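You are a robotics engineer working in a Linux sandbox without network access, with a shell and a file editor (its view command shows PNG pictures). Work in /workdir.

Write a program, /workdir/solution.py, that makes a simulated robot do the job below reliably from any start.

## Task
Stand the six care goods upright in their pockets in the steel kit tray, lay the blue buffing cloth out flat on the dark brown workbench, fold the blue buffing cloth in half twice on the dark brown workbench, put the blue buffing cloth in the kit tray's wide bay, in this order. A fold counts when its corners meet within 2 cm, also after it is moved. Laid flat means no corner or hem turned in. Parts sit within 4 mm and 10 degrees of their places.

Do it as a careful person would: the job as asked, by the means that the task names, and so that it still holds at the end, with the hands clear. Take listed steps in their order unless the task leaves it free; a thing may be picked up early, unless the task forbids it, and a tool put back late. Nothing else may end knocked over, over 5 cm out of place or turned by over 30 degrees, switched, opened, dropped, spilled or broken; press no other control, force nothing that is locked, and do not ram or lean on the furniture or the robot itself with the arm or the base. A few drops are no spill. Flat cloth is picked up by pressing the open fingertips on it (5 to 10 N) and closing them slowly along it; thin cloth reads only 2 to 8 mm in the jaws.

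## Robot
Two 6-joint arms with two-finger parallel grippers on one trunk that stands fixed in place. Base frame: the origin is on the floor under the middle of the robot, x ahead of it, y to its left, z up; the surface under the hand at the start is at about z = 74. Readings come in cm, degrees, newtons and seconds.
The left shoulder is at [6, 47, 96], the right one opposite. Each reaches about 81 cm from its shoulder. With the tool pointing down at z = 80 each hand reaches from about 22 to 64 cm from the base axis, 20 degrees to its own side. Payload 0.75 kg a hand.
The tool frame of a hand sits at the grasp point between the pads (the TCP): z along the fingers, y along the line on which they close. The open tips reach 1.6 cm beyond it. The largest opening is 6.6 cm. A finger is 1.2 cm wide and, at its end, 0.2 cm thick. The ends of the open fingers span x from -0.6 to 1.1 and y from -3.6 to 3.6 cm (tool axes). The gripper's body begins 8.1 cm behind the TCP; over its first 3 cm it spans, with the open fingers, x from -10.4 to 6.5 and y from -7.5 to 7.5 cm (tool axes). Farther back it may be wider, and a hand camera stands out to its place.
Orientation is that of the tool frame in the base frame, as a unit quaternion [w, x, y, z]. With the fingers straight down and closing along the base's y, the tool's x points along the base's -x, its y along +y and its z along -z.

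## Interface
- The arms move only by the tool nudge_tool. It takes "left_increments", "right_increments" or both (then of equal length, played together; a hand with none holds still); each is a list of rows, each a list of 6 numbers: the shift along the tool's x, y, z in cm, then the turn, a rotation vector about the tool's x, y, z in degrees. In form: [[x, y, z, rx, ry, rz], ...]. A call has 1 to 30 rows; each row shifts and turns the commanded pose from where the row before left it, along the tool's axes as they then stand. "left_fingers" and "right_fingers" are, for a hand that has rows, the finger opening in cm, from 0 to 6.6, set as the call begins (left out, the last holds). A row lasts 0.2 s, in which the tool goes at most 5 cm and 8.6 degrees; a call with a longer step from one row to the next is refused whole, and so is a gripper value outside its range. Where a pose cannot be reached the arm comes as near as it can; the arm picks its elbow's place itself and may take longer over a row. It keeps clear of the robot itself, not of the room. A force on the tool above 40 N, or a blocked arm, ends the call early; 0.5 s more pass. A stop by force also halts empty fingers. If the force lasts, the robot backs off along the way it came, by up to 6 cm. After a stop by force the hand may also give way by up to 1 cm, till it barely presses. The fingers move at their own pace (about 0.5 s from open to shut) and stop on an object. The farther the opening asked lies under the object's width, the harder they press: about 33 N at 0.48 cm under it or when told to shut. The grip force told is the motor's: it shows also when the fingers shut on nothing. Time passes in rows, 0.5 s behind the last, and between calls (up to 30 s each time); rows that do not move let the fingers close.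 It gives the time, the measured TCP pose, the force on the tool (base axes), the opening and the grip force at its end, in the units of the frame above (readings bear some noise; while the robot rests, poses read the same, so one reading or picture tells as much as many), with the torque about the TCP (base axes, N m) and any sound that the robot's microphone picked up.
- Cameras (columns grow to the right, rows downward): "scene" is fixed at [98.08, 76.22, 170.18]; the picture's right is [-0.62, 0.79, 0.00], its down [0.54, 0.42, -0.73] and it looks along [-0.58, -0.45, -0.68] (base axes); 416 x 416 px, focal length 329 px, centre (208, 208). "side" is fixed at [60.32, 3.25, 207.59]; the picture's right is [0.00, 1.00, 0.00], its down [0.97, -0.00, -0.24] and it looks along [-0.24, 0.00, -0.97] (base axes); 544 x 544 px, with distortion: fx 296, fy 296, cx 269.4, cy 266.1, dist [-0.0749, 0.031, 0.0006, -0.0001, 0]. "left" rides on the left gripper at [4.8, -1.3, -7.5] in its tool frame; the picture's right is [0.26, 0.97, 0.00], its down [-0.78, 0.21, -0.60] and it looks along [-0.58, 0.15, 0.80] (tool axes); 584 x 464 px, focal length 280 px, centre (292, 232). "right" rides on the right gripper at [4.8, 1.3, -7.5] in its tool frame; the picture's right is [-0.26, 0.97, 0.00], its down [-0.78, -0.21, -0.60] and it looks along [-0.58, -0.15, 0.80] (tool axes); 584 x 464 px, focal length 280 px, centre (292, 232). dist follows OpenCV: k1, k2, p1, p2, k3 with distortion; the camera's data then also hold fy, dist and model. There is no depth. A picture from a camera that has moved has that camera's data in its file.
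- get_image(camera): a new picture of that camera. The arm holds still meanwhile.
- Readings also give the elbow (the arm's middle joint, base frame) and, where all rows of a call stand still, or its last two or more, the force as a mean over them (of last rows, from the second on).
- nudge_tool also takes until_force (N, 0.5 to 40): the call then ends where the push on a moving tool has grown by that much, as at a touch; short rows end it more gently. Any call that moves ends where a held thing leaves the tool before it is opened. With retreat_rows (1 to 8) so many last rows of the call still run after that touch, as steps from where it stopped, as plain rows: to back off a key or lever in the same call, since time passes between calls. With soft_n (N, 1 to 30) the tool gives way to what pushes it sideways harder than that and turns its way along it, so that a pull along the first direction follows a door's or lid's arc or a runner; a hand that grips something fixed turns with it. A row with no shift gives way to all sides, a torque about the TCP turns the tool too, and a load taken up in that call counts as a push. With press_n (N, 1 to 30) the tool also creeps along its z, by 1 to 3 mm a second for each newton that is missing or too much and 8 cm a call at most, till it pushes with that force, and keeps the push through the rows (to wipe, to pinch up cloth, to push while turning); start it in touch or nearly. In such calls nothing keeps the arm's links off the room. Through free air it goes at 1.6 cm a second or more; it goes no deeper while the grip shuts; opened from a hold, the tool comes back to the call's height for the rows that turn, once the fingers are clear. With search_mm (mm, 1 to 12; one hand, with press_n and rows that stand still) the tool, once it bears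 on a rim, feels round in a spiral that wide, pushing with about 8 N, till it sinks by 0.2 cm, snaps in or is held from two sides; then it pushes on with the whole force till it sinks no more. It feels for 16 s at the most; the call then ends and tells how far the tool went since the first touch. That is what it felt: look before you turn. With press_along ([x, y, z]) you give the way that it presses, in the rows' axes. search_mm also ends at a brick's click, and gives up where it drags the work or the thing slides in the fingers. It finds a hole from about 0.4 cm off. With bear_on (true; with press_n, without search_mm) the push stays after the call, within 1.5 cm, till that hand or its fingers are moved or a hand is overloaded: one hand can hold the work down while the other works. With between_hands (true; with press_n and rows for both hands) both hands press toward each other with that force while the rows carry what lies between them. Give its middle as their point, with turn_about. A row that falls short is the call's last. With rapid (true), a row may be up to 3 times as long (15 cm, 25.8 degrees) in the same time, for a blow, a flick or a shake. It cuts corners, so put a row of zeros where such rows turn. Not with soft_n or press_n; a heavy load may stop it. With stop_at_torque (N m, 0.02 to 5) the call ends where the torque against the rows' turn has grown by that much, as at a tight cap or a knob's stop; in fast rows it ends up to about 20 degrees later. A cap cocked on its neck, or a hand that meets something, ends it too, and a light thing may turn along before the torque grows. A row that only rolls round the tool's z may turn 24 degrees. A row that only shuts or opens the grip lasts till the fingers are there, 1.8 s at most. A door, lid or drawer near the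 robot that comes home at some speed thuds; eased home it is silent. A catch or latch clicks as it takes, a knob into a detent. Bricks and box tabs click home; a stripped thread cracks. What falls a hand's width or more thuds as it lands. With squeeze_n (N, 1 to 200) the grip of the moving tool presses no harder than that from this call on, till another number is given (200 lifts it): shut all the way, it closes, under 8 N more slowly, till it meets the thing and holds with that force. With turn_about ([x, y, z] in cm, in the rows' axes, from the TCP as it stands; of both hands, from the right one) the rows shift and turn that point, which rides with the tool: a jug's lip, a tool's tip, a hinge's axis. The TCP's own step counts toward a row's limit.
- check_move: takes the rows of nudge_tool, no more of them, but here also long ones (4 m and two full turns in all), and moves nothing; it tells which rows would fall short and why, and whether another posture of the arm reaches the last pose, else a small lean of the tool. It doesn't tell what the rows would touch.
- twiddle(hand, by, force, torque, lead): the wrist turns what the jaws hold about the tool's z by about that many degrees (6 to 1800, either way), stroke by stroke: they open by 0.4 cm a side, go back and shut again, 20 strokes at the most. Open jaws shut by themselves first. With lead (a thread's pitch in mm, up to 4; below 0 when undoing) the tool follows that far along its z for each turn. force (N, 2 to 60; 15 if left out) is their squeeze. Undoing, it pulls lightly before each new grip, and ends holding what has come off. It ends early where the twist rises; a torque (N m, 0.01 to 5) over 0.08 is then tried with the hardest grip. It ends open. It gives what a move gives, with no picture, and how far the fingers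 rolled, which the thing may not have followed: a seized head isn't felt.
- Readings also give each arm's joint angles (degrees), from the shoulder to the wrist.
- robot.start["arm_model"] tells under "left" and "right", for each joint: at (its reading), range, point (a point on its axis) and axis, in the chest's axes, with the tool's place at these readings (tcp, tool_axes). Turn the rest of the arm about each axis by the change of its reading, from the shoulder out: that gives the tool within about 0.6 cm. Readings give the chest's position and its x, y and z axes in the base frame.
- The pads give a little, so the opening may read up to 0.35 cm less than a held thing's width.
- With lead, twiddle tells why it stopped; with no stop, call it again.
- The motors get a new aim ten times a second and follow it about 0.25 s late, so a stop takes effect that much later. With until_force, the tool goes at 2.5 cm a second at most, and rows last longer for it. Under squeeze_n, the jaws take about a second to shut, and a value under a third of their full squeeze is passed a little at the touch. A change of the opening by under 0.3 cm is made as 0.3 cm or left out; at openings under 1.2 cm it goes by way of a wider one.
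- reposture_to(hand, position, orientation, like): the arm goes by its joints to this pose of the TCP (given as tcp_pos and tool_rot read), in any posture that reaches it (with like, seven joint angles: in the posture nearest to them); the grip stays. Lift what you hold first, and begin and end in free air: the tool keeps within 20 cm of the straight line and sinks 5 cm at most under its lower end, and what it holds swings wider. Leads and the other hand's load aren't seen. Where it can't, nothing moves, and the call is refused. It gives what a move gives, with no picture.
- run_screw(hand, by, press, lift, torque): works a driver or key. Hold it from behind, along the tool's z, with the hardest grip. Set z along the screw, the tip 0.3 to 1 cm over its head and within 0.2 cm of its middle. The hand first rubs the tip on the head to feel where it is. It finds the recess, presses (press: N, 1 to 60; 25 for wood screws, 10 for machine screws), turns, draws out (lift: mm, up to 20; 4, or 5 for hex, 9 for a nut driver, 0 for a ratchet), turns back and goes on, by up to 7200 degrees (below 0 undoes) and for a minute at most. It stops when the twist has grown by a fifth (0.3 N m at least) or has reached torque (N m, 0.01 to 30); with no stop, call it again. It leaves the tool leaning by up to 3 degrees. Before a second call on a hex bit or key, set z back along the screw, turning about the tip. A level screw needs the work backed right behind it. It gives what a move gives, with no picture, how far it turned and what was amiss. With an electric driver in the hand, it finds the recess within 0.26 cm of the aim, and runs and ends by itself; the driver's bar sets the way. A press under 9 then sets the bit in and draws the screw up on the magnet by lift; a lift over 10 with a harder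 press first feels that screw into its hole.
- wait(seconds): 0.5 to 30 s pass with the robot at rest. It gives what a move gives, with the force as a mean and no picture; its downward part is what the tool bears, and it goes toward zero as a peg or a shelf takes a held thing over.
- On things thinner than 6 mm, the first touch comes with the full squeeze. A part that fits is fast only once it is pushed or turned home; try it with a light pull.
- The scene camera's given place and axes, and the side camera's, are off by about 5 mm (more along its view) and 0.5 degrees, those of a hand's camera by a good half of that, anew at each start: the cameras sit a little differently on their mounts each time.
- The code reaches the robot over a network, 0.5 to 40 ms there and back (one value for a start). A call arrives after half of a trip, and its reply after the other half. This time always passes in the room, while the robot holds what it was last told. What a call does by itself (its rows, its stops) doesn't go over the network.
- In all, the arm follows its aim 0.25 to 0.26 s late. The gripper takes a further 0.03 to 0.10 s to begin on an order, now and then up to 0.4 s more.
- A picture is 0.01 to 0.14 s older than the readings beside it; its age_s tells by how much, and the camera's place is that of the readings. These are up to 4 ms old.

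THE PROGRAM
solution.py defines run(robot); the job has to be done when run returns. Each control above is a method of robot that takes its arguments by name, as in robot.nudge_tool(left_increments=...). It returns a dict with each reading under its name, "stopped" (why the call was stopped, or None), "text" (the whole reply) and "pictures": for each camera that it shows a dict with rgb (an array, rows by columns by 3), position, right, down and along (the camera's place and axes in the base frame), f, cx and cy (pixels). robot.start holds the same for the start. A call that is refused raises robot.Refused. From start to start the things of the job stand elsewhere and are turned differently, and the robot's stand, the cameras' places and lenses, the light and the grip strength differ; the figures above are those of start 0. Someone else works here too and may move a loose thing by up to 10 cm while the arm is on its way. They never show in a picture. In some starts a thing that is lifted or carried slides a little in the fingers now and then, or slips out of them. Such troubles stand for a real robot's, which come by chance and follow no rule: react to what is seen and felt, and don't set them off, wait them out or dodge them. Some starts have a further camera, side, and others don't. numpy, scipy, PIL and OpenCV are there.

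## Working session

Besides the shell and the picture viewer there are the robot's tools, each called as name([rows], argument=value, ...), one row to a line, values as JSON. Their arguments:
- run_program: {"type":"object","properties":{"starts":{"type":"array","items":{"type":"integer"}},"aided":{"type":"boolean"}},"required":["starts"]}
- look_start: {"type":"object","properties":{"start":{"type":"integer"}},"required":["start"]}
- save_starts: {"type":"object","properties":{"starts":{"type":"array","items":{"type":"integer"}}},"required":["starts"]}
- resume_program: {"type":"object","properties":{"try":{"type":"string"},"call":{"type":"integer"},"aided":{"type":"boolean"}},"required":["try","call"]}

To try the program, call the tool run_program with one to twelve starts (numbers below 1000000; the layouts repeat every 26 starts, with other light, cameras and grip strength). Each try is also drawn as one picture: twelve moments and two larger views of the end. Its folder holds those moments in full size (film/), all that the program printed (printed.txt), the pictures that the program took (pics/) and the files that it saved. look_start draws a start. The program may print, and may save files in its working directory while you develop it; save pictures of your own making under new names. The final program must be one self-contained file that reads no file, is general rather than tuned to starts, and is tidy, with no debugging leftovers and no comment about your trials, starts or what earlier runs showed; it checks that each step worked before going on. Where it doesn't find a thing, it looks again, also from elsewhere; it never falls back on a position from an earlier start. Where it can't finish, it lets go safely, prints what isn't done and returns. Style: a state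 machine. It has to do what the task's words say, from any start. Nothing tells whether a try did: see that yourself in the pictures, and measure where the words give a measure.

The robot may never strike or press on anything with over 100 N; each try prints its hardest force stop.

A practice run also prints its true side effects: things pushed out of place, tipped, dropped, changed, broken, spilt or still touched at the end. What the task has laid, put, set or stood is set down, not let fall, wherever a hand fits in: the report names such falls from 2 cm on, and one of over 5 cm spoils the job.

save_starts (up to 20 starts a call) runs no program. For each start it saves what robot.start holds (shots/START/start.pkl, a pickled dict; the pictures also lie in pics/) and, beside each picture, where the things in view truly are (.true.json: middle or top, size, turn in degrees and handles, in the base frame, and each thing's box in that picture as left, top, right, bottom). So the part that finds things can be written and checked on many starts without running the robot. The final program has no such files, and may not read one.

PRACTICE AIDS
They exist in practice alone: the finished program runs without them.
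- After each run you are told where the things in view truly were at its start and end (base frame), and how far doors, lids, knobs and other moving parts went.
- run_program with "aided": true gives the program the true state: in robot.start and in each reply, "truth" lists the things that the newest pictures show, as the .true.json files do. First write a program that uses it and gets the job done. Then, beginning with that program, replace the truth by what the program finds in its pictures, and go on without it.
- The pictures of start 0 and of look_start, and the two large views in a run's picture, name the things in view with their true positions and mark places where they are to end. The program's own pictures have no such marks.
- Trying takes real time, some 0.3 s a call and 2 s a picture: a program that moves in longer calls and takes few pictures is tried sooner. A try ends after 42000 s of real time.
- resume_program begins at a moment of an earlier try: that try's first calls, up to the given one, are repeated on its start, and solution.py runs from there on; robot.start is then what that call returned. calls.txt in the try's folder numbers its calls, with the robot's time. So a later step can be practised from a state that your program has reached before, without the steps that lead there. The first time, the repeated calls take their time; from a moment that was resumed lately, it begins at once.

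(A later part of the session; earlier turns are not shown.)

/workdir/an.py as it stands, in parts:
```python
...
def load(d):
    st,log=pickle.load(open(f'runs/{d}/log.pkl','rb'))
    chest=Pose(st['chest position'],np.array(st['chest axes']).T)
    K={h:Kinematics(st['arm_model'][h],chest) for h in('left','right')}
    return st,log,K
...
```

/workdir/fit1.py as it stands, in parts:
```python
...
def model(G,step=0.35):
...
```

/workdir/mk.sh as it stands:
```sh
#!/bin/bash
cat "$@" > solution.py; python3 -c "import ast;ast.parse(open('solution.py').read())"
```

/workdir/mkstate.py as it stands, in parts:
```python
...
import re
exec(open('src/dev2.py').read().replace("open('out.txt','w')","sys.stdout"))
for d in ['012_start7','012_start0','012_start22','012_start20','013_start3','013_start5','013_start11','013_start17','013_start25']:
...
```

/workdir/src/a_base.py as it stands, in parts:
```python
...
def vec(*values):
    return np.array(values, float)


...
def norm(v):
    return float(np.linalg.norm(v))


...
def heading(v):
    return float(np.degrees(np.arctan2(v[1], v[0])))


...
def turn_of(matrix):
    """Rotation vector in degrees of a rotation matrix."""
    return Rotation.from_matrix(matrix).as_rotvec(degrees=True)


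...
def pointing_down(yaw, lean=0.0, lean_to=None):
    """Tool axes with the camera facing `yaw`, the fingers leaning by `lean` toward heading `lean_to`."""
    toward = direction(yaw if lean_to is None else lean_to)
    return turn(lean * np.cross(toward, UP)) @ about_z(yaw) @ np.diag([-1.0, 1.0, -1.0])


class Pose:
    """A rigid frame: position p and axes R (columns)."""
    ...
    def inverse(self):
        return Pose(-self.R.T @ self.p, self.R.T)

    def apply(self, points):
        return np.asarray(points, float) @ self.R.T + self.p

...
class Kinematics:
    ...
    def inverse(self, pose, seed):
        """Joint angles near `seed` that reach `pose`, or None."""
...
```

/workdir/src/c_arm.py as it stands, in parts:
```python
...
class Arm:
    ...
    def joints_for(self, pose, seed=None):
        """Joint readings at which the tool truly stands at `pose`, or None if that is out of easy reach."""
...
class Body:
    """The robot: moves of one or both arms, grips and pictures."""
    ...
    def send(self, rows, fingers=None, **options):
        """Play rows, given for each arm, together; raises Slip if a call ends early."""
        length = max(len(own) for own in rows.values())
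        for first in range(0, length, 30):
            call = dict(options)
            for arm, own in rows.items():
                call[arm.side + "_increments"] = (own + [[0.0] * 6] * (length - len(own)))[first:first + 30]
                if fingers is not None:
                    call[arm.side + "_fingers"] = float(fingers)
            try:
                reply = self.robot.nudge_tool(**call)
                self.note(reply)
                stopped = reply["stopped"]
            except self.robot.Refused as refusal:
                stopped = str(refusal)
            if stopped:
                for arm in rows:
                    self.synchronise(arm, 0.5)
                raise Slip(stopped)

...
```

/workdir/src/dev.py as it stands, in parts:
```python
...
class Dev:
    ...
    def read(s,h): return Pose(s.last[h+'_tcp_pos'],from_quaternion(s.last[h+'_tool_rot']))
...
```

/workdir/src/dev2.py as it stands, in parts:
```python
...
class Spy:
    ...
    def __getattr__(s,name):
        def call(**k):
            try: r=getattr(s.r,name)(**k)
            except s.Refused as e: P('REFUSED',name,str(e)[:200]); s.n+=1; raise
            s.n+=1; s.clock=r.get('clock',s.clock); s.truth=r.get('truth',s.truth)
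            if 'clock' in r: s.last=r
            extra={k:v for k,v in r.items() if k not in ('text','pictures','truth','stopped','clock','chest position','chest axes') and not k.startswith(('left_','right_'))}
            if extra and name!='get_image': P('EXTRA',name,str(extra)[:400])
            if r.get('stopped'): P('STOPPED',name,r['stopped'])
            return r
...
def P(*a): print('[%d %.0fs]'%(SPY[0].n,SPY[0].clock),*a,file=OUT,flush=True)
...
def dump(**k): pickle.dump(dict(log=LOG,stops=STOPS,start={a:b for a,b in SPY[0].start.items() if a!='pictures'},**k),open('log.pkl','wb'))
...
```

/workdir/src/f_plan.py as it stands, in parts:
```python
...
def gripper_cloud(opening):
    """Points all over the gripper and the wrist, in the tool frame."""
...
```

```bash
cd /workdir
python3 - <<'EOF'
s=open('src/c_arm.py').read()
s=s.replace("""                stopped = reply["stopped"]
""","""                stopped = reply["stopped"] or next((key for key in reply if "out of reach" in key), None)
""")
open('src/c_arm.py','w').write(s)
s=open('src/dev2.py').read()
s=s.replace("""and not k.startswith(('left_','right_'))}""","""and not k.startswith(('left_','right_')) and 'joints allow' not in k}""")
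open('src/dev2.py','w').write(s)
EOF
cat > exp/k1.py <<'EOF'
def main(robot):
    body=Body(robot); L,R=body.arms; rng=np.random.default_rng(0); res=[]
    P(norm(L.model.upper),norm(L.model.fore),L.model.wrist,L.model.limits.tolist(),L.model.at)
    def rows(arm,poses):
        out=[]; cur=arm.read
        for p in poses:
            s=cur.inverse()@p; out.append([float(v) for v in (*s.p,*turn_of(s.R))]); cur=p
        return out
    import re
    while len(res)<150:
        y=rng.uniform(-15,12); z=rng.uniform(75,84); yaw=rng.uniform(-200,60); lean=rng.uniform(0,45)
        Rm=pointing_down(yaw,lean,heading(vec(28,y,0)-L.shoulder)+rng.uniform(-30,30))
        xs=np.arange(36,18,-0.7); poses=[Pose((36,y,95),Rm)]+[Pose((x,y,z),Rm) for x in xs]
        if L.joints_for(poses[0],np.zeros(6)) is None or L.joints_for(poses[1],np.zeros(6)) is None: continue
        r=robot.check_move(left_increments=rows(L,poses)); t=r['text']
        m=re.search(r'\(row (\d+): ([^;]*);',t)
        if m and int(m.group(1))>2:
            p=poses[int(m.group(1))-1]; res.append((p.p,p.R,m.group(2)))
        elif not m: res.append((poses[-1].p,Rm,'free'))
    pickle.dump(res,open('probe.pkl','wb'))
EOF
./mk.sh src/[a-h]_*.py src/dev2.py exp/k1.py
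```

```text
(no output)
```

run_program(starts=[1], aided=true)

```text
start 1: the program ran to its end; ended at 2 s after 194 calls; force stops 0; side effects: none; picture: runs/034_start1/film.png
truly, at the start (base frame, cm): steel kit tray middle [37.1, 32.0, 75.4], turned -91.0 degrees; polish bottle middle [59.5, 35.2, 78.4], turned -171.0 degrees; wax jar middle [62.9, 8.6, 76.0], turned -174.0 degrees; buffing bar middle [72.6, 32.4, 77.1], turned -46.0 degrees; buffing bar middle [60.2, 19.6, 77.1], turned 83.0 degrees; scouring block middle [75.7, 38.5, 76.3], turned 22.0 degrees; hand brush middle [60.2, 27.6, 76.5], turned -128.0 degrees; blue buffing cloth middle [47.2, -7.3, 76.7], its own corners [[48.4, -13.6, 74.2], [57.3, -13.3, 74.1], [50.3, -12.5, 79.3], [38.9, 1.7, 74.1]], 17% lying open; dark brown workbench top [60.0, -30.5, 74.0], turned -90.0 degrees; kit tray's wide bay top [37.0, 28.5, 74.4], turned -91.0 degrees
truly, at the end (base frame, cm): steel kit tray middle [37.1, 32.0, 75.4], turned -91.0 degrees; polish bottle middle [59.5, 35.2, 78.4], turned -171.0 degrees; wax jar middle [62.9, 8.6, 76.0], turned -174.0 degrees; buffing bar middle [72.6, 32.4, 77.1], turned -46.0 degrees; buffing bar middle [60.2, 19.6, 77.1], turned 83.0 degrees; scouring block middle [75.7, 38.5, 76.3], turned 22.0 degrees; hand brush middle [60.2, 27.6, 76.5], turned -128.0 degrees; blue buffing cloth middle [47.2, -7.3, 76.7], its own corners [[48.4, -13.6, 74.2], [57.3, -13.3, 74.1], [50.3, -12.5, 79.3], [38.9, 1.7, 74.1]], 17% lying open; dark brown workbench top [60.0, -30.5, 74.0], turned -90.0 degrees; kit tray's wide bay top [37.0, 28.5, 74.4], turned -91.0 degrees
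```

```bash
cd /workdir && cut -c1-400 runs/034_start1/out.txt; cat an.py | head -40; cat > t.py <<'EOF'
from an import *
res=pickle.load(open('runs/034_start1/probe.pkl','rb'))
print(collections.Counter(r[2] for r in res))
out=[]
for p,R,w in res:
    c=Pose(p,R).apply(gripper_cloud(6.6))
    d=np.hypot(np.maximum(c[:,0]-17.7,0),np.maximum(c[:,2]-83.3,0))+np.minimum(np.maximum(c[:,0]-17.7,c[:,2]-83.3),0)
    i=d.argmin(); out.append((round(d[i],1),w[:14],gripper_cloud(6.6)[i].round(1).tolist(),c[i].round(1).tolist(),round(heading(-R[:,0]))))
out=[o for o in sorted(out) if 'would' in o[1]]
for o in out[::4]: print(o)
EOF
python3 t.py
```

```text
[0 0s] 30.584777259283747 30.00096917904632 [ -0.01  -0.   -19.97] [[-175.0, 175.0], [-104.0, 70.0], [2.0, 178.0], [-175.0, 175.0], [-105.0, 126.0], [-175.0, 175.0]] [32.42  7.24 83.26 -0.02 90.72 32.22]
[1 0s] EXTRA check_move {'left hand would fall short': 'row 1, 2, 3, 4, 5, 6, 7, 8, 9, 10, 11, 12, 13, 14, 15, 16, 17, 18, 19, 20, 21, 22, 23, 24, 25, 26, 27 (row 1: joint 6 at its end (1 is at the shoulder); short by 7.0 cm and 46.0 degrees; no clear posture reaches the last pose from here; it does with the tool turned by [-18.0, 24.0, -1.0] degrees about the base axes)'}
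[2 0s] EXTRA check_move {'left hand would fall short': "row 25, 26, 27 (row 25: the arm would meet the robot's body; short by 0.8 cm and 0.0 degrees; no clear posture reaches the last pose from here)"}
[3 0s] EXTRA check_move {'left hand would fall short': "row 22, 23, 24, 25, 26, 27 (row 22: the arm would meet the robot's body; short by 0.6 cm and 0.0 degrees; no clear posture reaches the last pose from here)"}
[4 0s] EXTRA check_move {'left hand would fall short': "row 23, 24, 25, 26, 27 (row 23: the arm would meet the robot's body; short by 0.4 cm and 0.0 degrees; no clear posture reaches the last pose from here)"}
[5 0s] EXTRA check_move {'left hand would fall short': "row 21, 22, 23, 24, 25, 26, 27 (row 21: the arm would meet the robot's body; short by 0.6 cm and 0.0 degrees; no clear posture reaches the last pose from here)"}
[6 0s] EXTRA check_move {'left hand would fall short': "row 21, 22, 23, 24, 25, 26, 27 (row 21: the arm would meet the robot's body; short by 1.0 cm and 0.0 degrees; no clear posture reaches the last pose from here)"}
[7 0s] EXTRA check_move {'left hand would fall short': "row 20, 21, 22, 23, 24, 25, 26, 27 (row 20: the arm would meet the robot's body; short by 0.4 cm and 0.0 degrees; no clear posture reaches the last pose from here)"}
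[8 0s] EXTRA check_move {'left hand would fall short': "row 21, 22, 23, 24, 25, 26, 27 (row 21: the arm would meet the robot's body; short by 0.6 cm and 0.0 degrees; no clear posture reaches the last pose from here)"}
[9 0s] EXTRA check_move {'left hand would fall short': "row 22, 23, 24, 25, 26, 27 (row 22: the arm would meet the robot's body; short by 0.6 cm and 0.0 degrees; no clear posture reaches the last pose from here)"}
[10 0s] EXTRA check_move {'left hand would fall short': "row 24, 25, 26, 27 (row 24: the arm would meet the robot's body; short by 0.5 cm and 0.0 degrees; no clear posture reaches the last pose from here; it does with the tool turned by [-1.0, 27.0, -13.0] degrees about the base axes)"}
[11 0s] EXTRA check_move {'left hand would fall short': "row 20, 21, 22, 23, 24, 25, 26, 27 (row 20: the arm would meet the robot's body; short by 0.4 cm and 0.0 degrees; no clear posture reaches the last pose from here)"}
[12 0s] EXTRA check_move {'left hand would fall short': "row 17, 18, 19, 20, 21, 22, 23, 24, 25, 26, 27 (row 17: the arm would meet the robot's body; short by 0.4 cm and 0.0 degrees; no clear posture reaches the last pose from here)"}
[13 0s] EXTRA check_move {'left hand would fall short': "row 19, 20, 21, 22, 23, 24, 25, 26, 27 (row 19: the arm would meet the robot's body; short by 0.6 cm and 0.0 degrees; no clear posture reaches the last pose from here)"}
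[14 0s] EXTRA check_move {'left hand would fall short': "row 23, 24, 25, 26, 27 (row 23: the arm would meet the robot's body; short by 0.7 cm and 0.0 degrees; no clear posture reaches the last pose from here)"}
[15 0s] EXTRA check_move {'left hand would fall short': 'row 1, 2, 3, 4, 5, 6, 7, 8, 9, 10, 11, 12, 13, 14, 15, 16, 17, 18, 19, 20, 21, 22, 23, 24, 25, 26, 27 (row 1: joint 6 at its end (1 is at the shoulder); short by 3.9 cm and 33.0 degrees; another posture of the arm reaches the last pose)'}
[16 0s] EXTRA check_move {'left hand would fall short': "row 21, 22, 23, 24, 25, 26, 27 (row 21: the arm would meet the robot's body; short by 0.8 cm and 0.0 degrees; no clear posture reaches the last pose from here; it does with the tool turned by [-3.0, 22.0, -20.0] degrees about the base axes)"}
[17 0s] EXTRA check_move {'left hand would fall short': "row 22, 23, 24, 25, 26, 27 (row 22: the arm would meet the robot's body; short by 1.0 cm and 0.0 degrees; no clear posture reaches the last pose from here)"}
[18 0s] EXTRA check_move {'left hand would fall short': "row 21, 22, 23, 24, 25, 26, 27 (row 21: the arm would meet the robot's body; short by 0.6 cm and 0.0 degrees; no clear posture reaches the last pose from here)"}
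[19 0s] EXTRA check_move {'left hand would fall short': 'row 1, 2, 3, 4, 5, 6, 7, 8, 9, 10, 11, 12, 13, 14, 15, 16, 17, 18, 19, 20, 21, 22, 23, 24, 25, 26, 27 (row 1: joint 6 at its end (1 is at the shoulder); short by 4.7 cm and 28.0 degrees; no clear posture reaches the last pose from here; it does with the tool turned by [15.0, -1.0, 1.0] degrees about the base axes)'}
[20 0s] EXTRA check_move {'left hand would fall short': "row 20, 21, 22, 23, 24, 25, 26, 27 (row 20: the arm would meet the robot's body; short by 0.5 cm and 0.0 degrees; no clear posture reaches the last pose from here)"}
[21 0s] EXTRA check_move {'left hand would fall short': "row 24, 25, 26, 27 (row 24: the arm would meet the robot's body; short by 0.9 cm and 0.0 degrees; no clear posture reaches the last pose from here)"}
[22 0s] EXTRA check_move {'left hand would fall short': "row 25, 26, 27 (row 25: the arm would meet the robot's body; short by 0.3 cm and 0.0 degrees; no clear posture reaches the last pose from here; it does with the tool turned by [-2.0, 22.0, -21.0] degrees about the base axes)"}
[23 0s] EXTRA check_move {'left hand would fall short': "row 24, 25, 26, 27 (row 24: the arm would meet the robot's body; short by 0.4 cm and 0.0 degrees; no clear posture reaches the last pose from here)"}
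[24 0s] EXTRA check_move {'left hand would fall short': "row 18, 19, 20, 21, 22, 23, 24, 25, 26, 27 (row 18: the arm would meet the robot's body; short by 0.4 cm and 0.0 degrees; no clear posture reaches the last pose from here)"}
[25 0s] EXTRA check_move {'left hand would fall short': "row 25, 26, 27 (row 25: the arm would meet the robot's body; short by 0.7 cm and 0.0 degrees; no clear posture reaches the last pose from here)"}
[26 0s] EXTRA check_move {'left hand would fall short': "row 14, 15, 16, 17, 18, 19, 20, 21, 22, 23, 24, 25, 26, 27 (row 14: the arm would meet the robot's body; short by 0.7 cm and 0.0 degrees; no clear posture reaches the last pose from here)"}
[27 0s] EXTRA check_move {'left hand would fall short': "row 21, 22, 23, 24, 25, 26, 27 (row 21: the arm would meet the robot's body; short by 0.9 cm and 0.0 degrees; no clear posture reaches the last pose from here)"}
[28 0s] EXTRA check_move {'left hand would fall short': 'row 1, 2, 3, 4, 5, 6, 7, 20, 21, 22, 23, 24, 25, 26, 27 (row 1: the arm would meet the other arm; short by 5.8 cm and 7.0 degrees; no clear posture reaches the last pose from here)'}
[29 0s] EXTRA check_move {'left hand would fall short': 'row 1, 2, 3, 4, 5, 6, 7, 8, 9, 10, 11, 12, 13, 14, 15, 16, 17, 18, 19, 20, 21, 22, 23, 24, 25, 26, 27 (row 1: joint 6 at its end (1 is at the shoulder); short by 7.0 cm and 47.0 degrees; another posture of the arm reaches the last pose)'}
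[30 0s] EXTRA check_move {'left hand would fall short': 'row 1, 2, 3, 4, 5, 6, 7, 8, 9, 10, 11, 12, 13, 14, 15, 16, 17, 18, 19, 20, 21, 22, 23, 24, 25, 26, 27 (row 1: joint 6 at its end (1 is at the shoulder); short by 9.2 cm and 43.0 degrees; no clear posture reaches the last pose from here; it does with the tool turned by [1.0, 13.0, -8.0] degrees about the base axes)'}
[31 0s] EXTRA check_move {'left hand would fall short': "row 20, 21, 22, 23, 24, 25, 26, 27 (row 20: the arm would meet the robot's body; short by 1.0 cm and 0.0 degrees; no clear posture reaches the last pose from here)"}
[32 0s] EXTRA check_move {'left hand would fall short': 'row 1, 2, 3, 4, 5, 6, 7, 8, 9, 10, 11, 12, 13, 14, 15, 16, 17, 18, 19, 20, 21, 22, 23, 24, 25, 26, 27 (row 1: joint 6 at its end (1 is at the shoulder); short by 5.3 cm and 50.0 degrees; no clear posture reaches the last pose from here; it does with the tool turned by [-21.0, 21.0, -2.0] degrees about the base axes)'}
[33 0s] EXTRA check_move {'left hand would fall short': "row 22, 23, 24, 25, 26, 27 (row 22: the arm would meet the robot's body; short by 0.5 cm and 0.0 degrees; no clear posture reaches the last pose from here)"}
[34 0s] EXTRA check_move {'left hand would fall short': "row 20, 21, 22, 23, 24, 25, 26, 27 (row 20: the arm would meet the robot's body; short by 0.5 cm and 0.0 degrees; no clear posture reaches the last pose from here)"}
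[35 0s] EXTRA check_move {'left hand would fall short': "row 18, 19, 20, 21, 22, 23, 24, 25, 26, 27 (row 18: the arm would meet the robot's body; short by 0.7 cm and 0.0 degrees; no clear posture reaches the last pose from here)"}
[36 0s] EXTRA check_move {'left hand would fall short': 'row 1, 2, 3, 4, 5, 6, 7, 8, 9, 10, 11, 12, 13, 14, 15, 16, 17, 18, 19, 20, 21, 22, 23, 24, 25, 26, 27 (row 1: the arm would meet the other arm; short by 6.9 cm and 4.0 degrees; no clear posture reaches the last pose from here)'}
[37 0s] EXTRA check_move {'left hand would fall short': "row 23, 24, 25, 26, 27 (row 23: the arm would meet the robot's body; short by 0.4 cm and 0.0 degrees; no clear posture reaches the last pose from here)"}
[38 0s] EXTRA check_move {'left hand would fall short': "row 17, 18, 19, 20, 21, 22, 23, 24, 25, 26, 27 (row 17: the arm would meet the robot's body; short by 0.6 cm and 0.0 degrees; no clear posture reaches the last pose from here)"}
[39 0s] EXTRA check_move {'left hand would fall short': "row 25, 26, 27 (row 25: the arm would meet the robot's body; short by 0.5 cm and 0.0 degrees; no clear posture reaches the last pose from here; it does with the tool turned by [1.0, 27.0, -13.0] degrees about the base axes)"}
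[40 0s] EXTRA check_move {'left hand would fall short': "row 24, 25, 26, 27 (row 24: the arm would meet the robot's body; short by 0.3 cm and 0.0 degrees; no clear posture reaches the last pose from here)"}
[41 0s] EXTRA check_move {'left hand would fall short': "row 25, 26, 27 (row 25: the arm would meet the robot's body; short by 0.7 cm and 0.0 degrees; no clear posture reaches the last pose from here; it does with the tool turned by [17.0, 23.0, -8.0] degrees about the base axes)"}
[42 0s] EXTRA check_move {'left hand would fall short': "row 23, 24, 25, 26, 27 (row 23: the arm would meet the robot's body; short by 0.7 cm and 0.0 degrees; no clear posture reaches the last pose from here)"}
[43 0s] EXTRA check_move {'left hand would fall short': "row 15, 16, 17, 18, 19, 20, 21, 22, 23, 24, 25, 26, 27 (row 15: the arm would meet the robot's body; short by 0.5 cm and 0.0 degrees; no clear posture reaches the last pose from here)"}
[44 0s] EXTRA check_move {'left hand would fall short': "row 22, 23, 24, 25, 26, 27 (row 22: the arm would meet the robot's body; short by 0.9 cm and 0.0 degrees; no clear posture reaches the last pose from here)"}
[45 0s] EXTRA check_move {'left hand would fall short': "row 26, 27 (row 26: the arm would meet the robot's body; short by 0.9 cm and 0.0 degrees; no clear posture reaches the last pose from here; it does with the tool turned by [-21.0, 19.0, -10.0] degrees about the base axes)"}
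[46 0s] EXTRA check_move {'left hand would fall short': "row 18, 19, 20, 21, 22, 23, 24, 25, 26, 27 (row 18: the arm would meet the robot's body; short by 0.9 cm and 0.0 degrees; no clear posture reaches the last pose from here)"}
[47 0s] EXTRA check_move {'left hand would fall short': "row 17, 18, 19, 20, 21, 22, 23, 24, 25, 26, 27 (row 17: the arm would meet the robot's body; short by 0.8 cm and 0.0 degrees; no clear posture reaches the last pose from here)"}
[48 0s] EXTRA check_move {'left hand would fall short': 'row 1, 2, 3, 4, 5, 6, 7, 8, 9, 10, 11, 12, 13, 14, 15, 16, 17, 25, 26, 27 (row 1: joint 6 at its end (1 is at the shoulder); short by 2.9 cm and 25.0 degrees; no clear posture reaches the last pose from here)'}
[49 0s] EXTRA check_move {'left hand would fall short': "row 22, 23, 24, 25, 26, 27 (row 22: the arm would meet the robot's body; short by 0.4 cm and 0.0 degrees; no clear posture reaches the last pose from here)"}
[50 0s] EXTRA check_move {'left hand would fall short': 'row 1, 2, 21, 22, 23, 24, 25, 26, 27 (row 1: the arm would meet the other arm; short by 2.6 cm and 2.0 degrees; no clear posture reaches the last pose from here)'}
[51 0s] EXTRA check_move {'left hand would fall short': "row 20, 21, 22, 23, 24, 25, 26, 27 (row 20: the arm would meet the robot's body; short by 0.4 cm and 0.0 degrees; no clear posture reaches the last pose from here)"}
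[52 0s] EXTRA check_move {'left hand would fall short': "row 23, 24, 25, 26, 27 (row 23: the arm would meet the robot's body; short by 0.6 cm and 0.0 degrees; no clear posture reaches the last pose from here)"}
[53 0s] EXTRA check_move {'left hand would fall short': "row 20, 21, 22, 23, 24, 25, 26, 27 (row 20: the arm would meet the robot's body; short by 0.6 cm and 0.0 degrees; no clear posture reaches the last pose from here)"}
[54 0s] EXTRA check_move {'left hand would fall short': 'row 1, 2, 3, 4, 5, 6, 7, 8, 9, 10, 11, 12, 13, 14, 15, 16, 17, 18, 19, 20, 21, 22, 23, 24, 25, 26, 27 (row 1: the arm would meet the other arm; short by 2.9 cm and 3.0 degrees; no clear posture reaches the last pose from here)'}
[55 0s] EXTRA check_move {'left hand would fall short': "row 21, 22, 23, 24, 25, 26, 27 (row 21: the arm would meet the robot's body; short by 0.3 cm and 0.0 degrees; no clear posture reaches the last pose from here)"}
[56 0s] EXTRA check_move {'left hand would fall short': 'row 1, 2, 3, 4, 5, 6, 7, 8, 9, 10, 11, 12, 13, 14, 15, 16, 17, 18, 19, 20, 21, 22, 23, 24, 25, 26, 27 (row 1: the arm would meet the other arm; short by 1.8 cm and 7.0 degrees; no clear posture reaches the last pose from here)'}
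[57 0s] EXTRA check_move {'left hand would fall short': "row 17, 18, 19, 20, 21, 22, 23, 24, 25, 26, 27 (row 17: the arm would meet the robot's body; short by 0.5 cm and 0.0 degrees; no clear posture reaches the last pose from here)"}
[58 0s] EXTRA check_move {'left hand would fall short': "row 17, 18, 19, 20, 21, 22, 23, 24, 25, 26, 27 (row 17: the arm would meet the robot's body; short by 0.9 cm and 0.0 degrees; no clear posture reaches the last pose from here)"}
[59 0s] EXTRA check_move {'left hand would fall short': "row 24, 25, 26, 27 (row 24: the arm would meet the robot's body; short by 0.3 cm and 0.0 degrees; no clear posture reaches the last pose from here)"}
[60 0s] EXTRA check_move {'left hand would fall short': "row 23, 24, 25, 26, 27 (row 23: the arm would meet the robot's body; short by 0.6 cm and 0.0 degrees; no clear posture reaches the last pose from here)"}
[61 0s] EXTRA check_move {'left hand would fall short': "row 19, 20, 21, 22, 23, 24, 25, 26, 27 (row 19: the arm would meet the robot's body; short by 0.7 cm and 0.0 degrees; no clear posture reaches the last pose from here)"}
< truncated lines 63-156 >
...ody; short by 0.8 cm and 0.0 degrees; no clear posture reaches the last pose from here)"}
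[156 0s] EXTRA check_move {'left hand would fall short': 'row 1, 2, 22, 23, 24, 25, 26, 27 (row 1: joint 6 at its end (1 is at the shoulder); short by 3.2 cm and 24.0 degrees; no clear posture reaches the last pose from here)'}
[157 0s] EXTRA check_move {'left hand would fall short': "row 20, 21, 22, 23, 24, 25, 26, 27 (row 20: the arm would meet the robot's body; short by 0.9 cm and 0.0 degrees; no clear posture reaches the last pose from here)"}
[158 0s] EXTRA check_move {'left hand would fall short': "row 22, 23, 24, 25, 26, 27 (row 22: the arm would meet the robot's body; short by 0.8 cm and 0.0 degrees; no clear posture reaches the last pose from here)"}
[159 0s] EXTRA check_move {'left hand would fall short': "row 19, 20, 21, 22, 23, 24, 25, 26, 27 (row 19: the arm would meet the robot's body; short by 0.5 cm and 0.0 degrees; no clear posture reaches the last pose from here)"}
[160 0s] EXTRA check_move {'left hand would fall short': "row 22, 23, 24, 25, 26, 27 (row 22: the arm would meet the robot's body; short by 0.5 cm and 0.0 degrees; no clear posture reaches the last pose from here)"}
[161 0s] EXTRA check_move {'left hand would fall short': "row 18, 19, 20, 21, 22, 23, 24, 25, 26, 27 (row 18: the arm would meet the robot's body; short by 0.3 cm and 0.0 degrees; no clear posture reaches the last pose from here)"}
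[162 0s] EXTRA check_move {'left hand would fall short': "row 20, 21, 22, 23, 24, 25, 26, 27 (row 20: the arm would meet the robot's body; short by 0.4 cm and 0.0 degrees; no clear posture reaches the last pose from here)"}
[163 0s] EXTRA check_move {'left hand would fall short': 'row 13, 14, 15, 16, 17, 18, 19, 20, 21, 22, 23, 24, 25, 26, 27 (row 13: joint 6 at its end (1 is at the shoulder); short by 0.9 cm and 1.0 degrees; no clear posture reaches the last pose from here)'}
[164 0s] EXTRA check_move {'left hand would fall short': "row 22, 23, 24, 25, 26, 27 (row 22: the arm would meet the robot's body; short by 0.4 cm and 0.0 degrees; no clear posture reaches the last pose from here)"}
[165 0s] EXTRA check_move {'left hand would fall short': 'row 1, 2, 22, 23, 24, 25, 26, 27 (row 1: the arm would meet the other arm; short by 2.9 cm and 2.0 degrees; no clear posture reaches the last pose from here)'}
[166 0s] EXTRA check_move {'left hand would fall short': "row 23, 24, 25, 26, 27 (row 23: the arm would meet the robot's body; short by 1.0 cm and 0.0 degrees; no clear posture reaches the last pose from here)"}
[167 0s] EXTRA check_move {'left hand would fall short': "row 22, 23, 24, 25, 26, 27 (row 22: the arm would meet the robot's body; short by 0.7 cm and 0.0 degrees; no clear posture reaches the last pose from here)"}
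[168 0s] EXTRA check_move {'left hand would fall short': "row 17, 18, 19, 20, 21, 22, 23, 24, 25, 26, 27 (row 17: the arm would meet the robot's body; short by 0.7 cm and 0.0 degrees; no clear posture reaches the last pose from here)"}
[169 0s] EXTRA check_move {'left hand would fall short': "row 23, 24, 25, 26, 27 (row 23: the arm would meet the robot's body; short by 0.7 cm and 0.0 degrees; no clear posture reaches the last pose from here)"}
[170 0s] EXTRA check_move {'left hand would fall short': "row 19, 20, 21, 22, 23, 24, 25, 26, 27 (row 19: the arm would meet the robot's body; short by 0.9 cm and 0.0 degrees; no clear posture reaches the last pose from here)"}
[171 0s] EXTRA check_move {'left hand would fall short': 'row 1, 2, 3, 4, 5, 6, 7, 8, 9, 10, 11, 12, 13, 14, 15, 16, 17, 18, 19, 20, 21, 22, 23, 24, 25, 26, 27 (row 1: the arm would meet the other arm; short by 11.0 cm and 47.0 degrees; no clear posture reaches the last pose from here)'}
[172 0s] EXTRA check_move {'left hand would fall short': "row 22, 23, 24, 25, 26, 27 (row 22: the arm would meet the robot's body; short by 0.6 cm and 0.0 degrees; no clear posture reaches the last pose from here)"}
[173 0s] EXTRA check_move {'left hand would fall short': 'row 1, 18, 19, 20, 21, 22, 23, 24, 25, 26, 27 (row 1: the arm would meet the other arm; short by 1.0 cm and 2.0 degrees; no clear posture reaches the last pose from here)'}
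[174 0s] EXTRA check_move {'left hand would fall short': "row 21, 22, 23, 24, 25, 26, 27 (row 21: the arm would meet the robot's body; short by 0.4 cm and 0.0 degrees; no clear posture reaches the last pose from here)"}
[175 0s] EXTRA check_move {'left hand would fall short': "row 18, 19, 20, 21, 22, 23, 24, 25, 26, 27 (row 18: the arm would meet the robot's body; short by 0.7 cm and 0.0 degrees; no clear posture reaches the last pose from here)"}
[176 0s] EXTRA check_move {'left hand would fall short': "row 18, 19, 20, 21, 22, 23, 24, 25, 26, 27 (row 18: the arm would meet the robot's body; short by 0.4 cm and 0.0 degrees; no clear posture reaches the last pose from here)"}
[177 0s] EXTRA check_move {'left hand would fall short': 'row 1, 2, 3, 4, 5, 6, 7, 8, 9, 10, 11, 12, 13, 14, 15, 16, 17, 18, 19, 20, 21, 22, 23, 24, 25, 26, 27 (row 1: the arm would meet the other arm; short by 4.6 cm and 22.0 degrees; no clear posture reaches the last pose from here)'}
[178 0s] EXTRA check_move {'left hand would fall short': "row 17, 18, 19, 20, 21, 22, 23, 24, 25, 26, 27 (row 17: the arm would meet the robot's body; short by 0.7 cm and 0.0 degrees; no clear posture reaches the last pose from here)"}
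[179 0s] EXTRA check_move {'left hand would fall short': 'row 1, 2, 3, 4, 5, 6, 7, 8, 9, 10, 11, 12, 19, 20, 21, 22, 23, 24, 25, 26, 27 (row 1: the arm would meet the other arm; short by 9.9 cm and 35.0 degrees; no clear posture reaches the last pose from here)'}
[180 0s] EXTRA check_move {'left hand would fall short': 'row 1, 2, 3, 4, 5, 6, 7, 8, 9, 10, 11, 12, 13, 14, 15, 16, 17, 18, 19, 20, 21, 22, 23, 24, 25, 26, 27 (row 1: the arm would meet the other arm; short by 3.3 cm and 15.0 degrees; no clear posture reaches the last pose from here)'}
[181 0s] EXTRA check_move {'left hand would fall short': 'row 1, 2, 3, 4, 5, 6, 7, 8, 9, 10, 11, 12, 13, 14, 15, 16, 24, 25, 26, 27 (row 1: the arm would meet the other arm; short by 4.0 cm and 3.0 degrees; no clear posture reaches the last pose from here)'}
[182 0s] EXTRA check_move {'left hand would fall short': "row 24, 25, 26, 27 (row 24: the arm would meet the robot's body; short by 0.9 cm and 0.0 degrees; no clear posture reaches the last pose from here)"}
[183 0s] EXTRA check_move {'left hand would fall short': "row 26, 27 (row 26: the arm would meet the robot's body; short by 0.6 cm and 0.0 degrees; no clear posture reaches the last pose from here; it does with the tool turned by [-13.0, 6.0, -3.0] degrees about the base axes)"}
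[184 0s] EXTRA check_move {'left hand would fall short': "row 18, 19, 20, 21, 22, 23, 24, 25, 26, 27 (row 18: the arm would meet the robot's body; short by 0.4 cm and 0.0 degrees; no clear posture reaches the last pose from here)"}
[185 0s] EXTRA check_move {'left hand would fall short': "row 22, 23, 24, 25, 26, 27 (row 22: the arm would meet the robot's body; short by 0.3 cm and 0.0 degrees; no clear posture reaches the last pose from here)"}
[186 0s] EXTRA check_move {'left hand would fall short': "row 15, 16, 17, 18, 19, 20, 21, 22, 23, 24, 25, 26, 27 (row 15: the arm would meet the robot's body; short by 1.0 cm and 0.0 degrees; no clear posture reaches the last pose from here)"}
[187 0s] EXTRA check_move {'left hand would fall short': "row 22, 23, 24, 25, 26, 27 (row 22: the arm would meet the robot's body; short by 0.4 cm and 0.0 degrees; no clear posture reaches the last pose from here)"}
[188 0s] EXTRA check_move {'left hand would fall short': "row 23, 24, 25, 26, 27 (row 23: the arm would meet the robot's body; short by 0.9 cm and 0.0 degrees; no clear posture reaches the last pose from here)"}
[189 0s] EXTRA check_move {'left hand would fall short': 'row 1, 2, 3, 4, 5, 6, 7, 8, 9, 10, 11, 12, 13, 14, 15, 16, 17, 18, 19, 20, 21, 22, 23, 24, 25, 26, 27 (row 1: the arm would meet the other arm; short by 11.2 cm and 32.0 degrees; no clear posture reaches the last pose from here)'}
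[190 0s] EXTRA check_move {'left hand would fall short': "row 24, 25, 26, 27 (row 24: the arm would meet the robot's body; short by 0.7 cm and 0.0 degrees; no clear posture reaches the last pose from here)"}
[191 0s] EXTRA check_move {'left hand would fall short': "row 21, 22, 23, 24, 25, 26, 27 (row 21: the arm would meet the robot's body; short by 0.7 cm and 0.0 degrees; no clear posture reaches the last pose from here; it does with the tool turned by [-2.0, 30.0, -1.0] degrees about the base axes)"}
[192 0s] EXTRA check_move {'left hand would fall short': "row 18, 19, 20, 21, 22, 23, 24, 25, 26, 27 (row 18: the arm would meet the robot's body; short by 0.9 cm and 0.0 degrees; no clear posture reaches the last pose from here)"}
[193 0s] EXTRA check_move {'left hand would fall short': "row 17, 18, 19, 20, 21, 22, 23, 24, 25, 26, 27 (row 17: the arm would meet the robot's body; short by 0.6 cm and 0.0 degrees; no clear posture reaches the last pose from here)"}
[194 0s] EXTRA check_move {'left hand would fall short': 'row 13, 14, 15, 16, 17, 18, 19, 20, 21, 22, 23, 24, 25, 26, 27 (row 13: joint 6 at its end (1 is at the shoulder); short by 0.8 cm and 0.0 degrees; no clear posture reaches the last pose from here)'}
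[194 0s] real 43.24359607696533
import sys,pickle,json,glob,os
for _f in sorted(glob.glob('/workdir/src/[a-z]_*.py')): exec(compile(open(_f).read(),_f,'exec'))
np.set_printoptions(linewidth=200,suppress=True,precision=2)
def load(d):
    st,log=pickle.load(open(f'runs/{d}/log.pkl','rb'))
    chest=Pose(st['chest position'],np.array(st['chest axes']).T)
    K={h:Kinematics(st['arm_model'][h],chest) for h in('left','right')}
    return st,log,K
def rd(r,h): return Pose(r[h+'_tcp_pos'],from_quaternion(r[h+'_tool_rot']))
def shot(s):
    st=pickle.load(open(f'shots/{s}/start.pkl','rb')); th={}
    for f in sorted(glob.glob(f'shots/{s}/pics/*.true.json')):
        for t in json.load(open(f))['things']: th[(t['name'],tuple(t.get('centre',t.get('top'))))]=t
    return st,list(th.values())
def named(th,n): return [t for t in th if t['name']==n]
def save(f,rgb): cv2.imwrite('v/'+f,np.ascontiguousarray(rgb[:,:,::-1]),[cv2.IMWRITE_JPEG_QUALITY,92])
def grid(ims,cols):
    ims=list(ims)
    while len(ims)%cols: ims.append(ims[0]*0)
    return np.vstack([np.hstack(ims[i:i+cols]) for i in range(0,len(ims),cols)])
def hand_views(d):
    L=pickle.load(open(f'runs/{d}/log.pkl','rb')); out=[]
    fs=sorted([f[:-4] for f in glob.glob(f'runs/{d}/pics/*.png') if f.endswith(('_left.png','_right.png'))],key=lambda f:int(os.path.basename(f).split('_')[0]))
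    fs=fs[-len(L['log']):]
    for e,f in zip(L['log'],fs):
        assert f.endswith(e['side'])
        j=json.load(open(f+'.json')); j['rgb']=cv2.imread(f+'.png')[:,:,::-1]
        v=View(j); v.given=v.pose; v.pose=Pose(*e['pose']); v.q=e['q']; v.e=e; v.bench_tint=e.get('tint',v.bench_tint); v.f=f; v.n=e['n']; v.side=e['side']
        v.tool=v.pose@Pose(*e['mount']).inverse()
        for side in(-1,1): v.hide(v.tool.apply(finger_points(side,e['opening'])),6)
        out.append(v)
    return L,out
TRUE={'bottle':'polish bottle','jar':'wax jar','bar':'buffing bar','block':'scouring block','brush':'hand brush'}
def draw(im,v,t,col=(0,255,255),k=1,off=(0,0)):
    for c,_,px in t.drawn(v): cv2.polylines(im,[np.round(((px+0.5-off)*k-0.5)*16).astype(np.int32)],True,col,1,cv2.LINE_AA,4)
def crop(v,ts,size=260,r=6.0,c=None):
    c=ts[0].middle if c is None else c; p=v.project(c); r=v.focal[0]*r/v.pose.local(c)[2]; k=size/2/r; off=p+0.5-r
    im=cv2.warpAffine(v.rgb,np.array([[k,0,(0.5-off[0])*k-0.5],[0,k,(0.5-off[1])*k-0.5]]),(size,size),flags=cv2.INTER_CUBIC)
    im=(255*(im/255.)**0.75).astype(np.uint8)
    for t in ts: draw(im,v,t,k=k,off=off)
Counter({"the arm would meet the robot's body": 146, 'free': 2, 'joint 6 at its end (1 is at the shoulder)': 2})
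(np.float64(-4.3), 'the arm would ', [6.5, 7.5, -8.1], [12.3, 0.7, 79.0], 24)
(np.float64(-3.3), 'the arm would ', [6.5, 7.5, -9.6], [14.4, 8.8, 79.2], 9)
(np.float64(-3.1), 'the arm would ', [6.5, 7.5, -9.6], [14.6, 10.1, 79.8], 18)
(np.float64(-2.5), 'the arm would ', [-7.3, -7.5, -8.1], [15.0, -3.0, 80.8], -111)
(np.float64(-2.3), 'the arm would ', [6.5, -7.5, -8.1], [15.2, 2.2, 81.0], -76)
(np.float64(-2.0), 'the arm would ', [5.0, 7.5, -8.1], [14.9, 7.4, 81.3], 50)
(np.float64(-1.9), 'the arm would ', [6.5, -7.5, -9.6], [15.8, 14.9, 81.0], -79)
(np.float64(-1.7), 'the arm would ', [6.5, 7.5, -9.6], [16.0, 21.2, 81.6], 4)
(np.float64(-1.5), 'the arm would ', [6.5, -3.0, -8.1], [16.2, 16.2, 81.4], -42)
(np.float64(-1.3), 'the arm would ', [6.5, -7.5, -8.1], [13.4, 7.4, 82.0], -53)
(np.float64(-1.1), 'the arm would ', [-2.8, -5.7, -5.9], [16.6, 8.5, 81.9], -158)
(np.float64(-1.1), 'the arm would ', [6.5, 7.5, -8.1], [14.7, 19.0, 82.2], -14)
(np.float64(-1.0), 'the arm would ', [2.0, 5.5, -3.5], [16.7, 2.4, 82.3], 42)
(np.float64(-0.9), 'the arm would ', [-10.4, -7.5, -8.1], [9.4, 11.3, 82.4], -148)
(np.float64(-0.9), 'the arm would ', [-0.9, -4.4, -0.4], [16.5, 4.2, 82.4], -124)
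(np.float64(-0.9), 'the arm would ', [1.6, -4.9, -1.8], [16.7, 4.4, 82.4], -28)
(np.float64(-0.9), 'the arm would ', [2.5, 5.6, -5.1], [16.8, 7.5, 82.2], 11)
(np.float64(-0.8), 'the arm would ', [-2.7, -7.5, -8.1], [16.4, 8.2, 82.5], -118)
(np.float64(-0.8), 'the arm would ', [-1.2, -4.6, -1.1], [16.9, -4.4, 82.0], -131)
(np.float64(-0.8), 'the arm would ', [0.3, -4.1, 0.3], [16.9, -3.5, 82.5], -110)
(np.float64(-0.8), 'the arm would ', [1.6, -4.9, -1.8], [16.9, 4.4, 82.1], -60)
(np.float64(-0.8), 'the arm would ', [2.5, -5.6, -5.1], [16.9, 4.1, 82.2], -80)
(np.float64(-0.7), 'the arm would ', [-1.2, -7.5, -8.1], [17.0, 4.9, 82.5], -117)
(np.float64(-0.7), 'the arm would ', [1.5, 4.6, -1.1], [16.9, 6.7, 82.6], 39)
(np.float64(-0.7), 'the arm would ', [1.9, 5.5, -3.1], [16.6, 2.3, 82.6], 38)
(np.float64(-0.7), 'the arm would ', [2.4, 5.6, -4.7], [17.0, 3.3, 82.4], 32)
(np.float64(-0.7), 'the arm would ', [2.7, 5.7, -5.9], [16.8, 14.5, 82.6], 34)
(np.float64(-0.6), 'the arm would ', [-2.3, -5.6, -4.3], [17.1, 1.0, 82.6], -126)
(np.float64(-0.6), 'the arm would ', [-0.7, -4.1, 0.3], [16.8, 9.9, 82.7], -141)
(np.float64(-0.6), 'the arm would ', [2.0, 5.5, -3.5], [17.1, 3.9, 82.5], 34)
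(np.float64(-0.6), 'the arm would ', [2.7, -5.7, -5.9], [17.1, 10.8, 82.7], -67)
(np.float64(-0.5), 'the arm would ', [-1.6, -5.2, -2.4], [16.8, 10.7, 82.8], -165)
(np.float64(-0.5), 'the arm would ', [2.2, 5.6, -4.3], [17.1, 12.9, 82.8], 55)
(np.float64(-0.5), 'the arm would ', [2.7, 5.7, -5.9], [17.1, 10.3, 82.8], 45)
(np.float64(-0.4), 'the arm would ', [2.5, -5.6, -5.1], [17.2, -0.5, 82.9], -45)
(np.float64(-0.3), 'the arm would ', [2.4, 5.6, -4.7], [17.3, 13.9, 83.0], 40)
(np.float64(-0.2), 'the arm would ', [6.5, 7.5, -8.1], [15.7, 10.9, 83.1], 4)
```

```bash
cd /workdir
sed -n 110,160p src/f_plan.py; grep -n "BENCH_CHART =" -A22 src/d_tray.py; sed -n 1,14p src/d_tray.py
```

```text
        return Thing(KINDS[POCKETS[number][0]], self.tray @ self.pocket_pose(number), number, checked)

    def gaps(self, points, without=None):
        """The least distance of the points from each thing that is in the way."""
        local = self.tray.local(points)
        walls = np.maximum(np.abs((np.abs(local[:, :2]) - TRAY_HALF + 0.2).max(1)) - 0.2, local[:, 2] - RIM)
        foam = solid_distances(local - vec(STRIP, 0, BENCH), vec(3.55, 12, FOAM - BENCH))
        gaps = [points[:, 2] - BENCH, walls, foam, np.maximum(points[:, 0] - PLATE_FRONT, points[:, 2] - PLATE_TOP),
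                np.maximum(on_chart(self.to_bin, points), points[:, 2] - BIN_TOP),
                np.maximum(on_chart(self.to_cloth, points), points[:, 2] - HEAP_TOP) + 0.3]
        return np.array([gap.min() for gap in gaps + [t.distances(points) for t in self.things if t is not without]])

    def carrying_path(self, start, end, cloud, without):
        """Poses from start to end, each as low as lets the cloud pass over everything."""
        twist = start.twist_to(end)
        shares = np.linspace(0, 1, int(max(norm(twist[:3]) / 1.5, norm(twist[3:]) / 8)) + 3)
        poses, rises = [start.toward(end, share) for share in shares], []
        for pose in poses:
            points = pose.apply(cloud)
            rises.append(next((rise for rise in range(14) if self.gaps(points + rise * UP, without).min() > 1.0), 14))
        rises = ndimage.maximum_filter1d(rises, 3)
        steps = np.abs(np.subtract.outer(range(len(poses)), range(len(poses))))
        return [pose.shifted(rise * UP) for pose, rise in zip(poses, (rises - 1.2 * steps).max(1))]


def entry_poses(kind, way, steepness):
    """Poses that take a thing into its pocket, relative to its seat: tilted, it dips the corner that lies
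    toward heading `way` in, leans it against the walls there, and rights itself along them."""
    toward = np.sign(direction(way).round(3)) if kind.symmetry else direction(way)
    corner = toward * kind.size / 2
    slope = steepness * toward * np.minimum((0.6 if kind.symmetry else 0.8) / kind.size, 0.27)
    dip = 0.6 * steepness
    poses = []
    for tilt, inward, depth in ((1, -0.25, -0.7), (1, -0.25, dip), (1, 0.22, dip), (0, 0.18, 1.0)):
        R = turn(tilt * np.degrees(np.arctan(norm(slope))) * np.cross(UP, unit(slope)))
        poses.append(Pose(corner - R @ corner + inward * toward + (FOAM - FLOOR - depth) * UP, R))
    return poses


class Transfer:
    """One way to move a thing: with which arm and grasp (the tool in the thing's frame), and where to.

    Fingers that close `askew` to the thing's faces turn it by that much."""

    def __init__(self, arm, thing, tool, width, askew):
        self.arm, self.thing, self.width, self.askew = arm, thing, width, askew
        self.approach = thing.pose.inverse() @ tool
        self.grasp = Pose(thing.pose.p, about_z(askew) @ thing.pose.R).inverse() @ tool
        self.wide, self.loose = min(OPEN, width + 2.6 + abs(askew) / 15), min(OPEN, width + 0.8)
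        self.target = self.pocket = self.joints = None
        self.cost = 0.0
150:BENCH_CHART = Chart((14, -70), (90, 85), 0.2)
151-
152-
153-def bench_grain(view):
154-    """The bench's mottle on the chart as a view shows it, and where the bench is bare."""
155-    points = BENCH_CHART.points(BENCH)
156-    pixels = view.project(points)
157-    steep = view.pose.p[2] - BENCH > 0.55 * np.linalg.norm(points - view.pose.p, axis=2)
158-    plain = cv2.GaussianBlur(sample(view.likeness("bench"), pixels), (0, 0), 1.5) > 0.6
159-    bare = cv2.erode((plain & steep & view.shows(pixels)).astype(np.float32), np.ones((5, 5)))
160-    shade = sample(view.shade, pixels)
161-    fine, coarse = (cv2.GaussianBlur(shade * bare, (0, 0), width) / (cv2.GaussianBlur(bare, (0, 0), width) + 1e-4)
162-                    for width in (1.5, 6))
163-    return np.clip(fine - coarse, -0.08, 0.08) * bare, bare
164-
165-
166-def fit_to_bench(view, grain):
167-    """Move the view's camera until the bench's mottle matches the known one. Returns the matches and their information."""
168-    start, fault, half = view.pose, np.zeros(6), 18
169-    for reach, noises in ((30, (30, 10, 4)), (8, (3, 1.5)), (4, (1.0,))):
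170-        own, bare = bench_grain(view)
171-        cells, shifts = [], []
172-        for row in range(half + reach, BENCH_CHART.shape[0] - half - reach, half):


# ---------------------------------------------------------------- the tray

FLOOR, FOAM, RIM = 74.4, 76.4, 76.8
TRAY_HALF = vec(13.4, 12.3)
STRIP, STRIP_EDGE = -9.637, -6.126
# kind of thing, middle in the tray's frame, half sizes (one for a round pocket)
POCKETS = (("brush", vec(STRIP, 9.755), (2.92, 0.92)), ("block", vec(STRIP, 5.53), (2.62, 1.52)),
           ("jar", vec(STRIP, -4.117), (2.52,)), ("bar", vec(STRIP - 1.91, 1.21), (1.22, 1.22)),
           ("bar", vec(STRIP + 1.91, 1.21), (1.22, 1.22)), ("bottle", vec(STRIP, -9.545), (1.72,)))


def level_frame(x, y, yaw):
```

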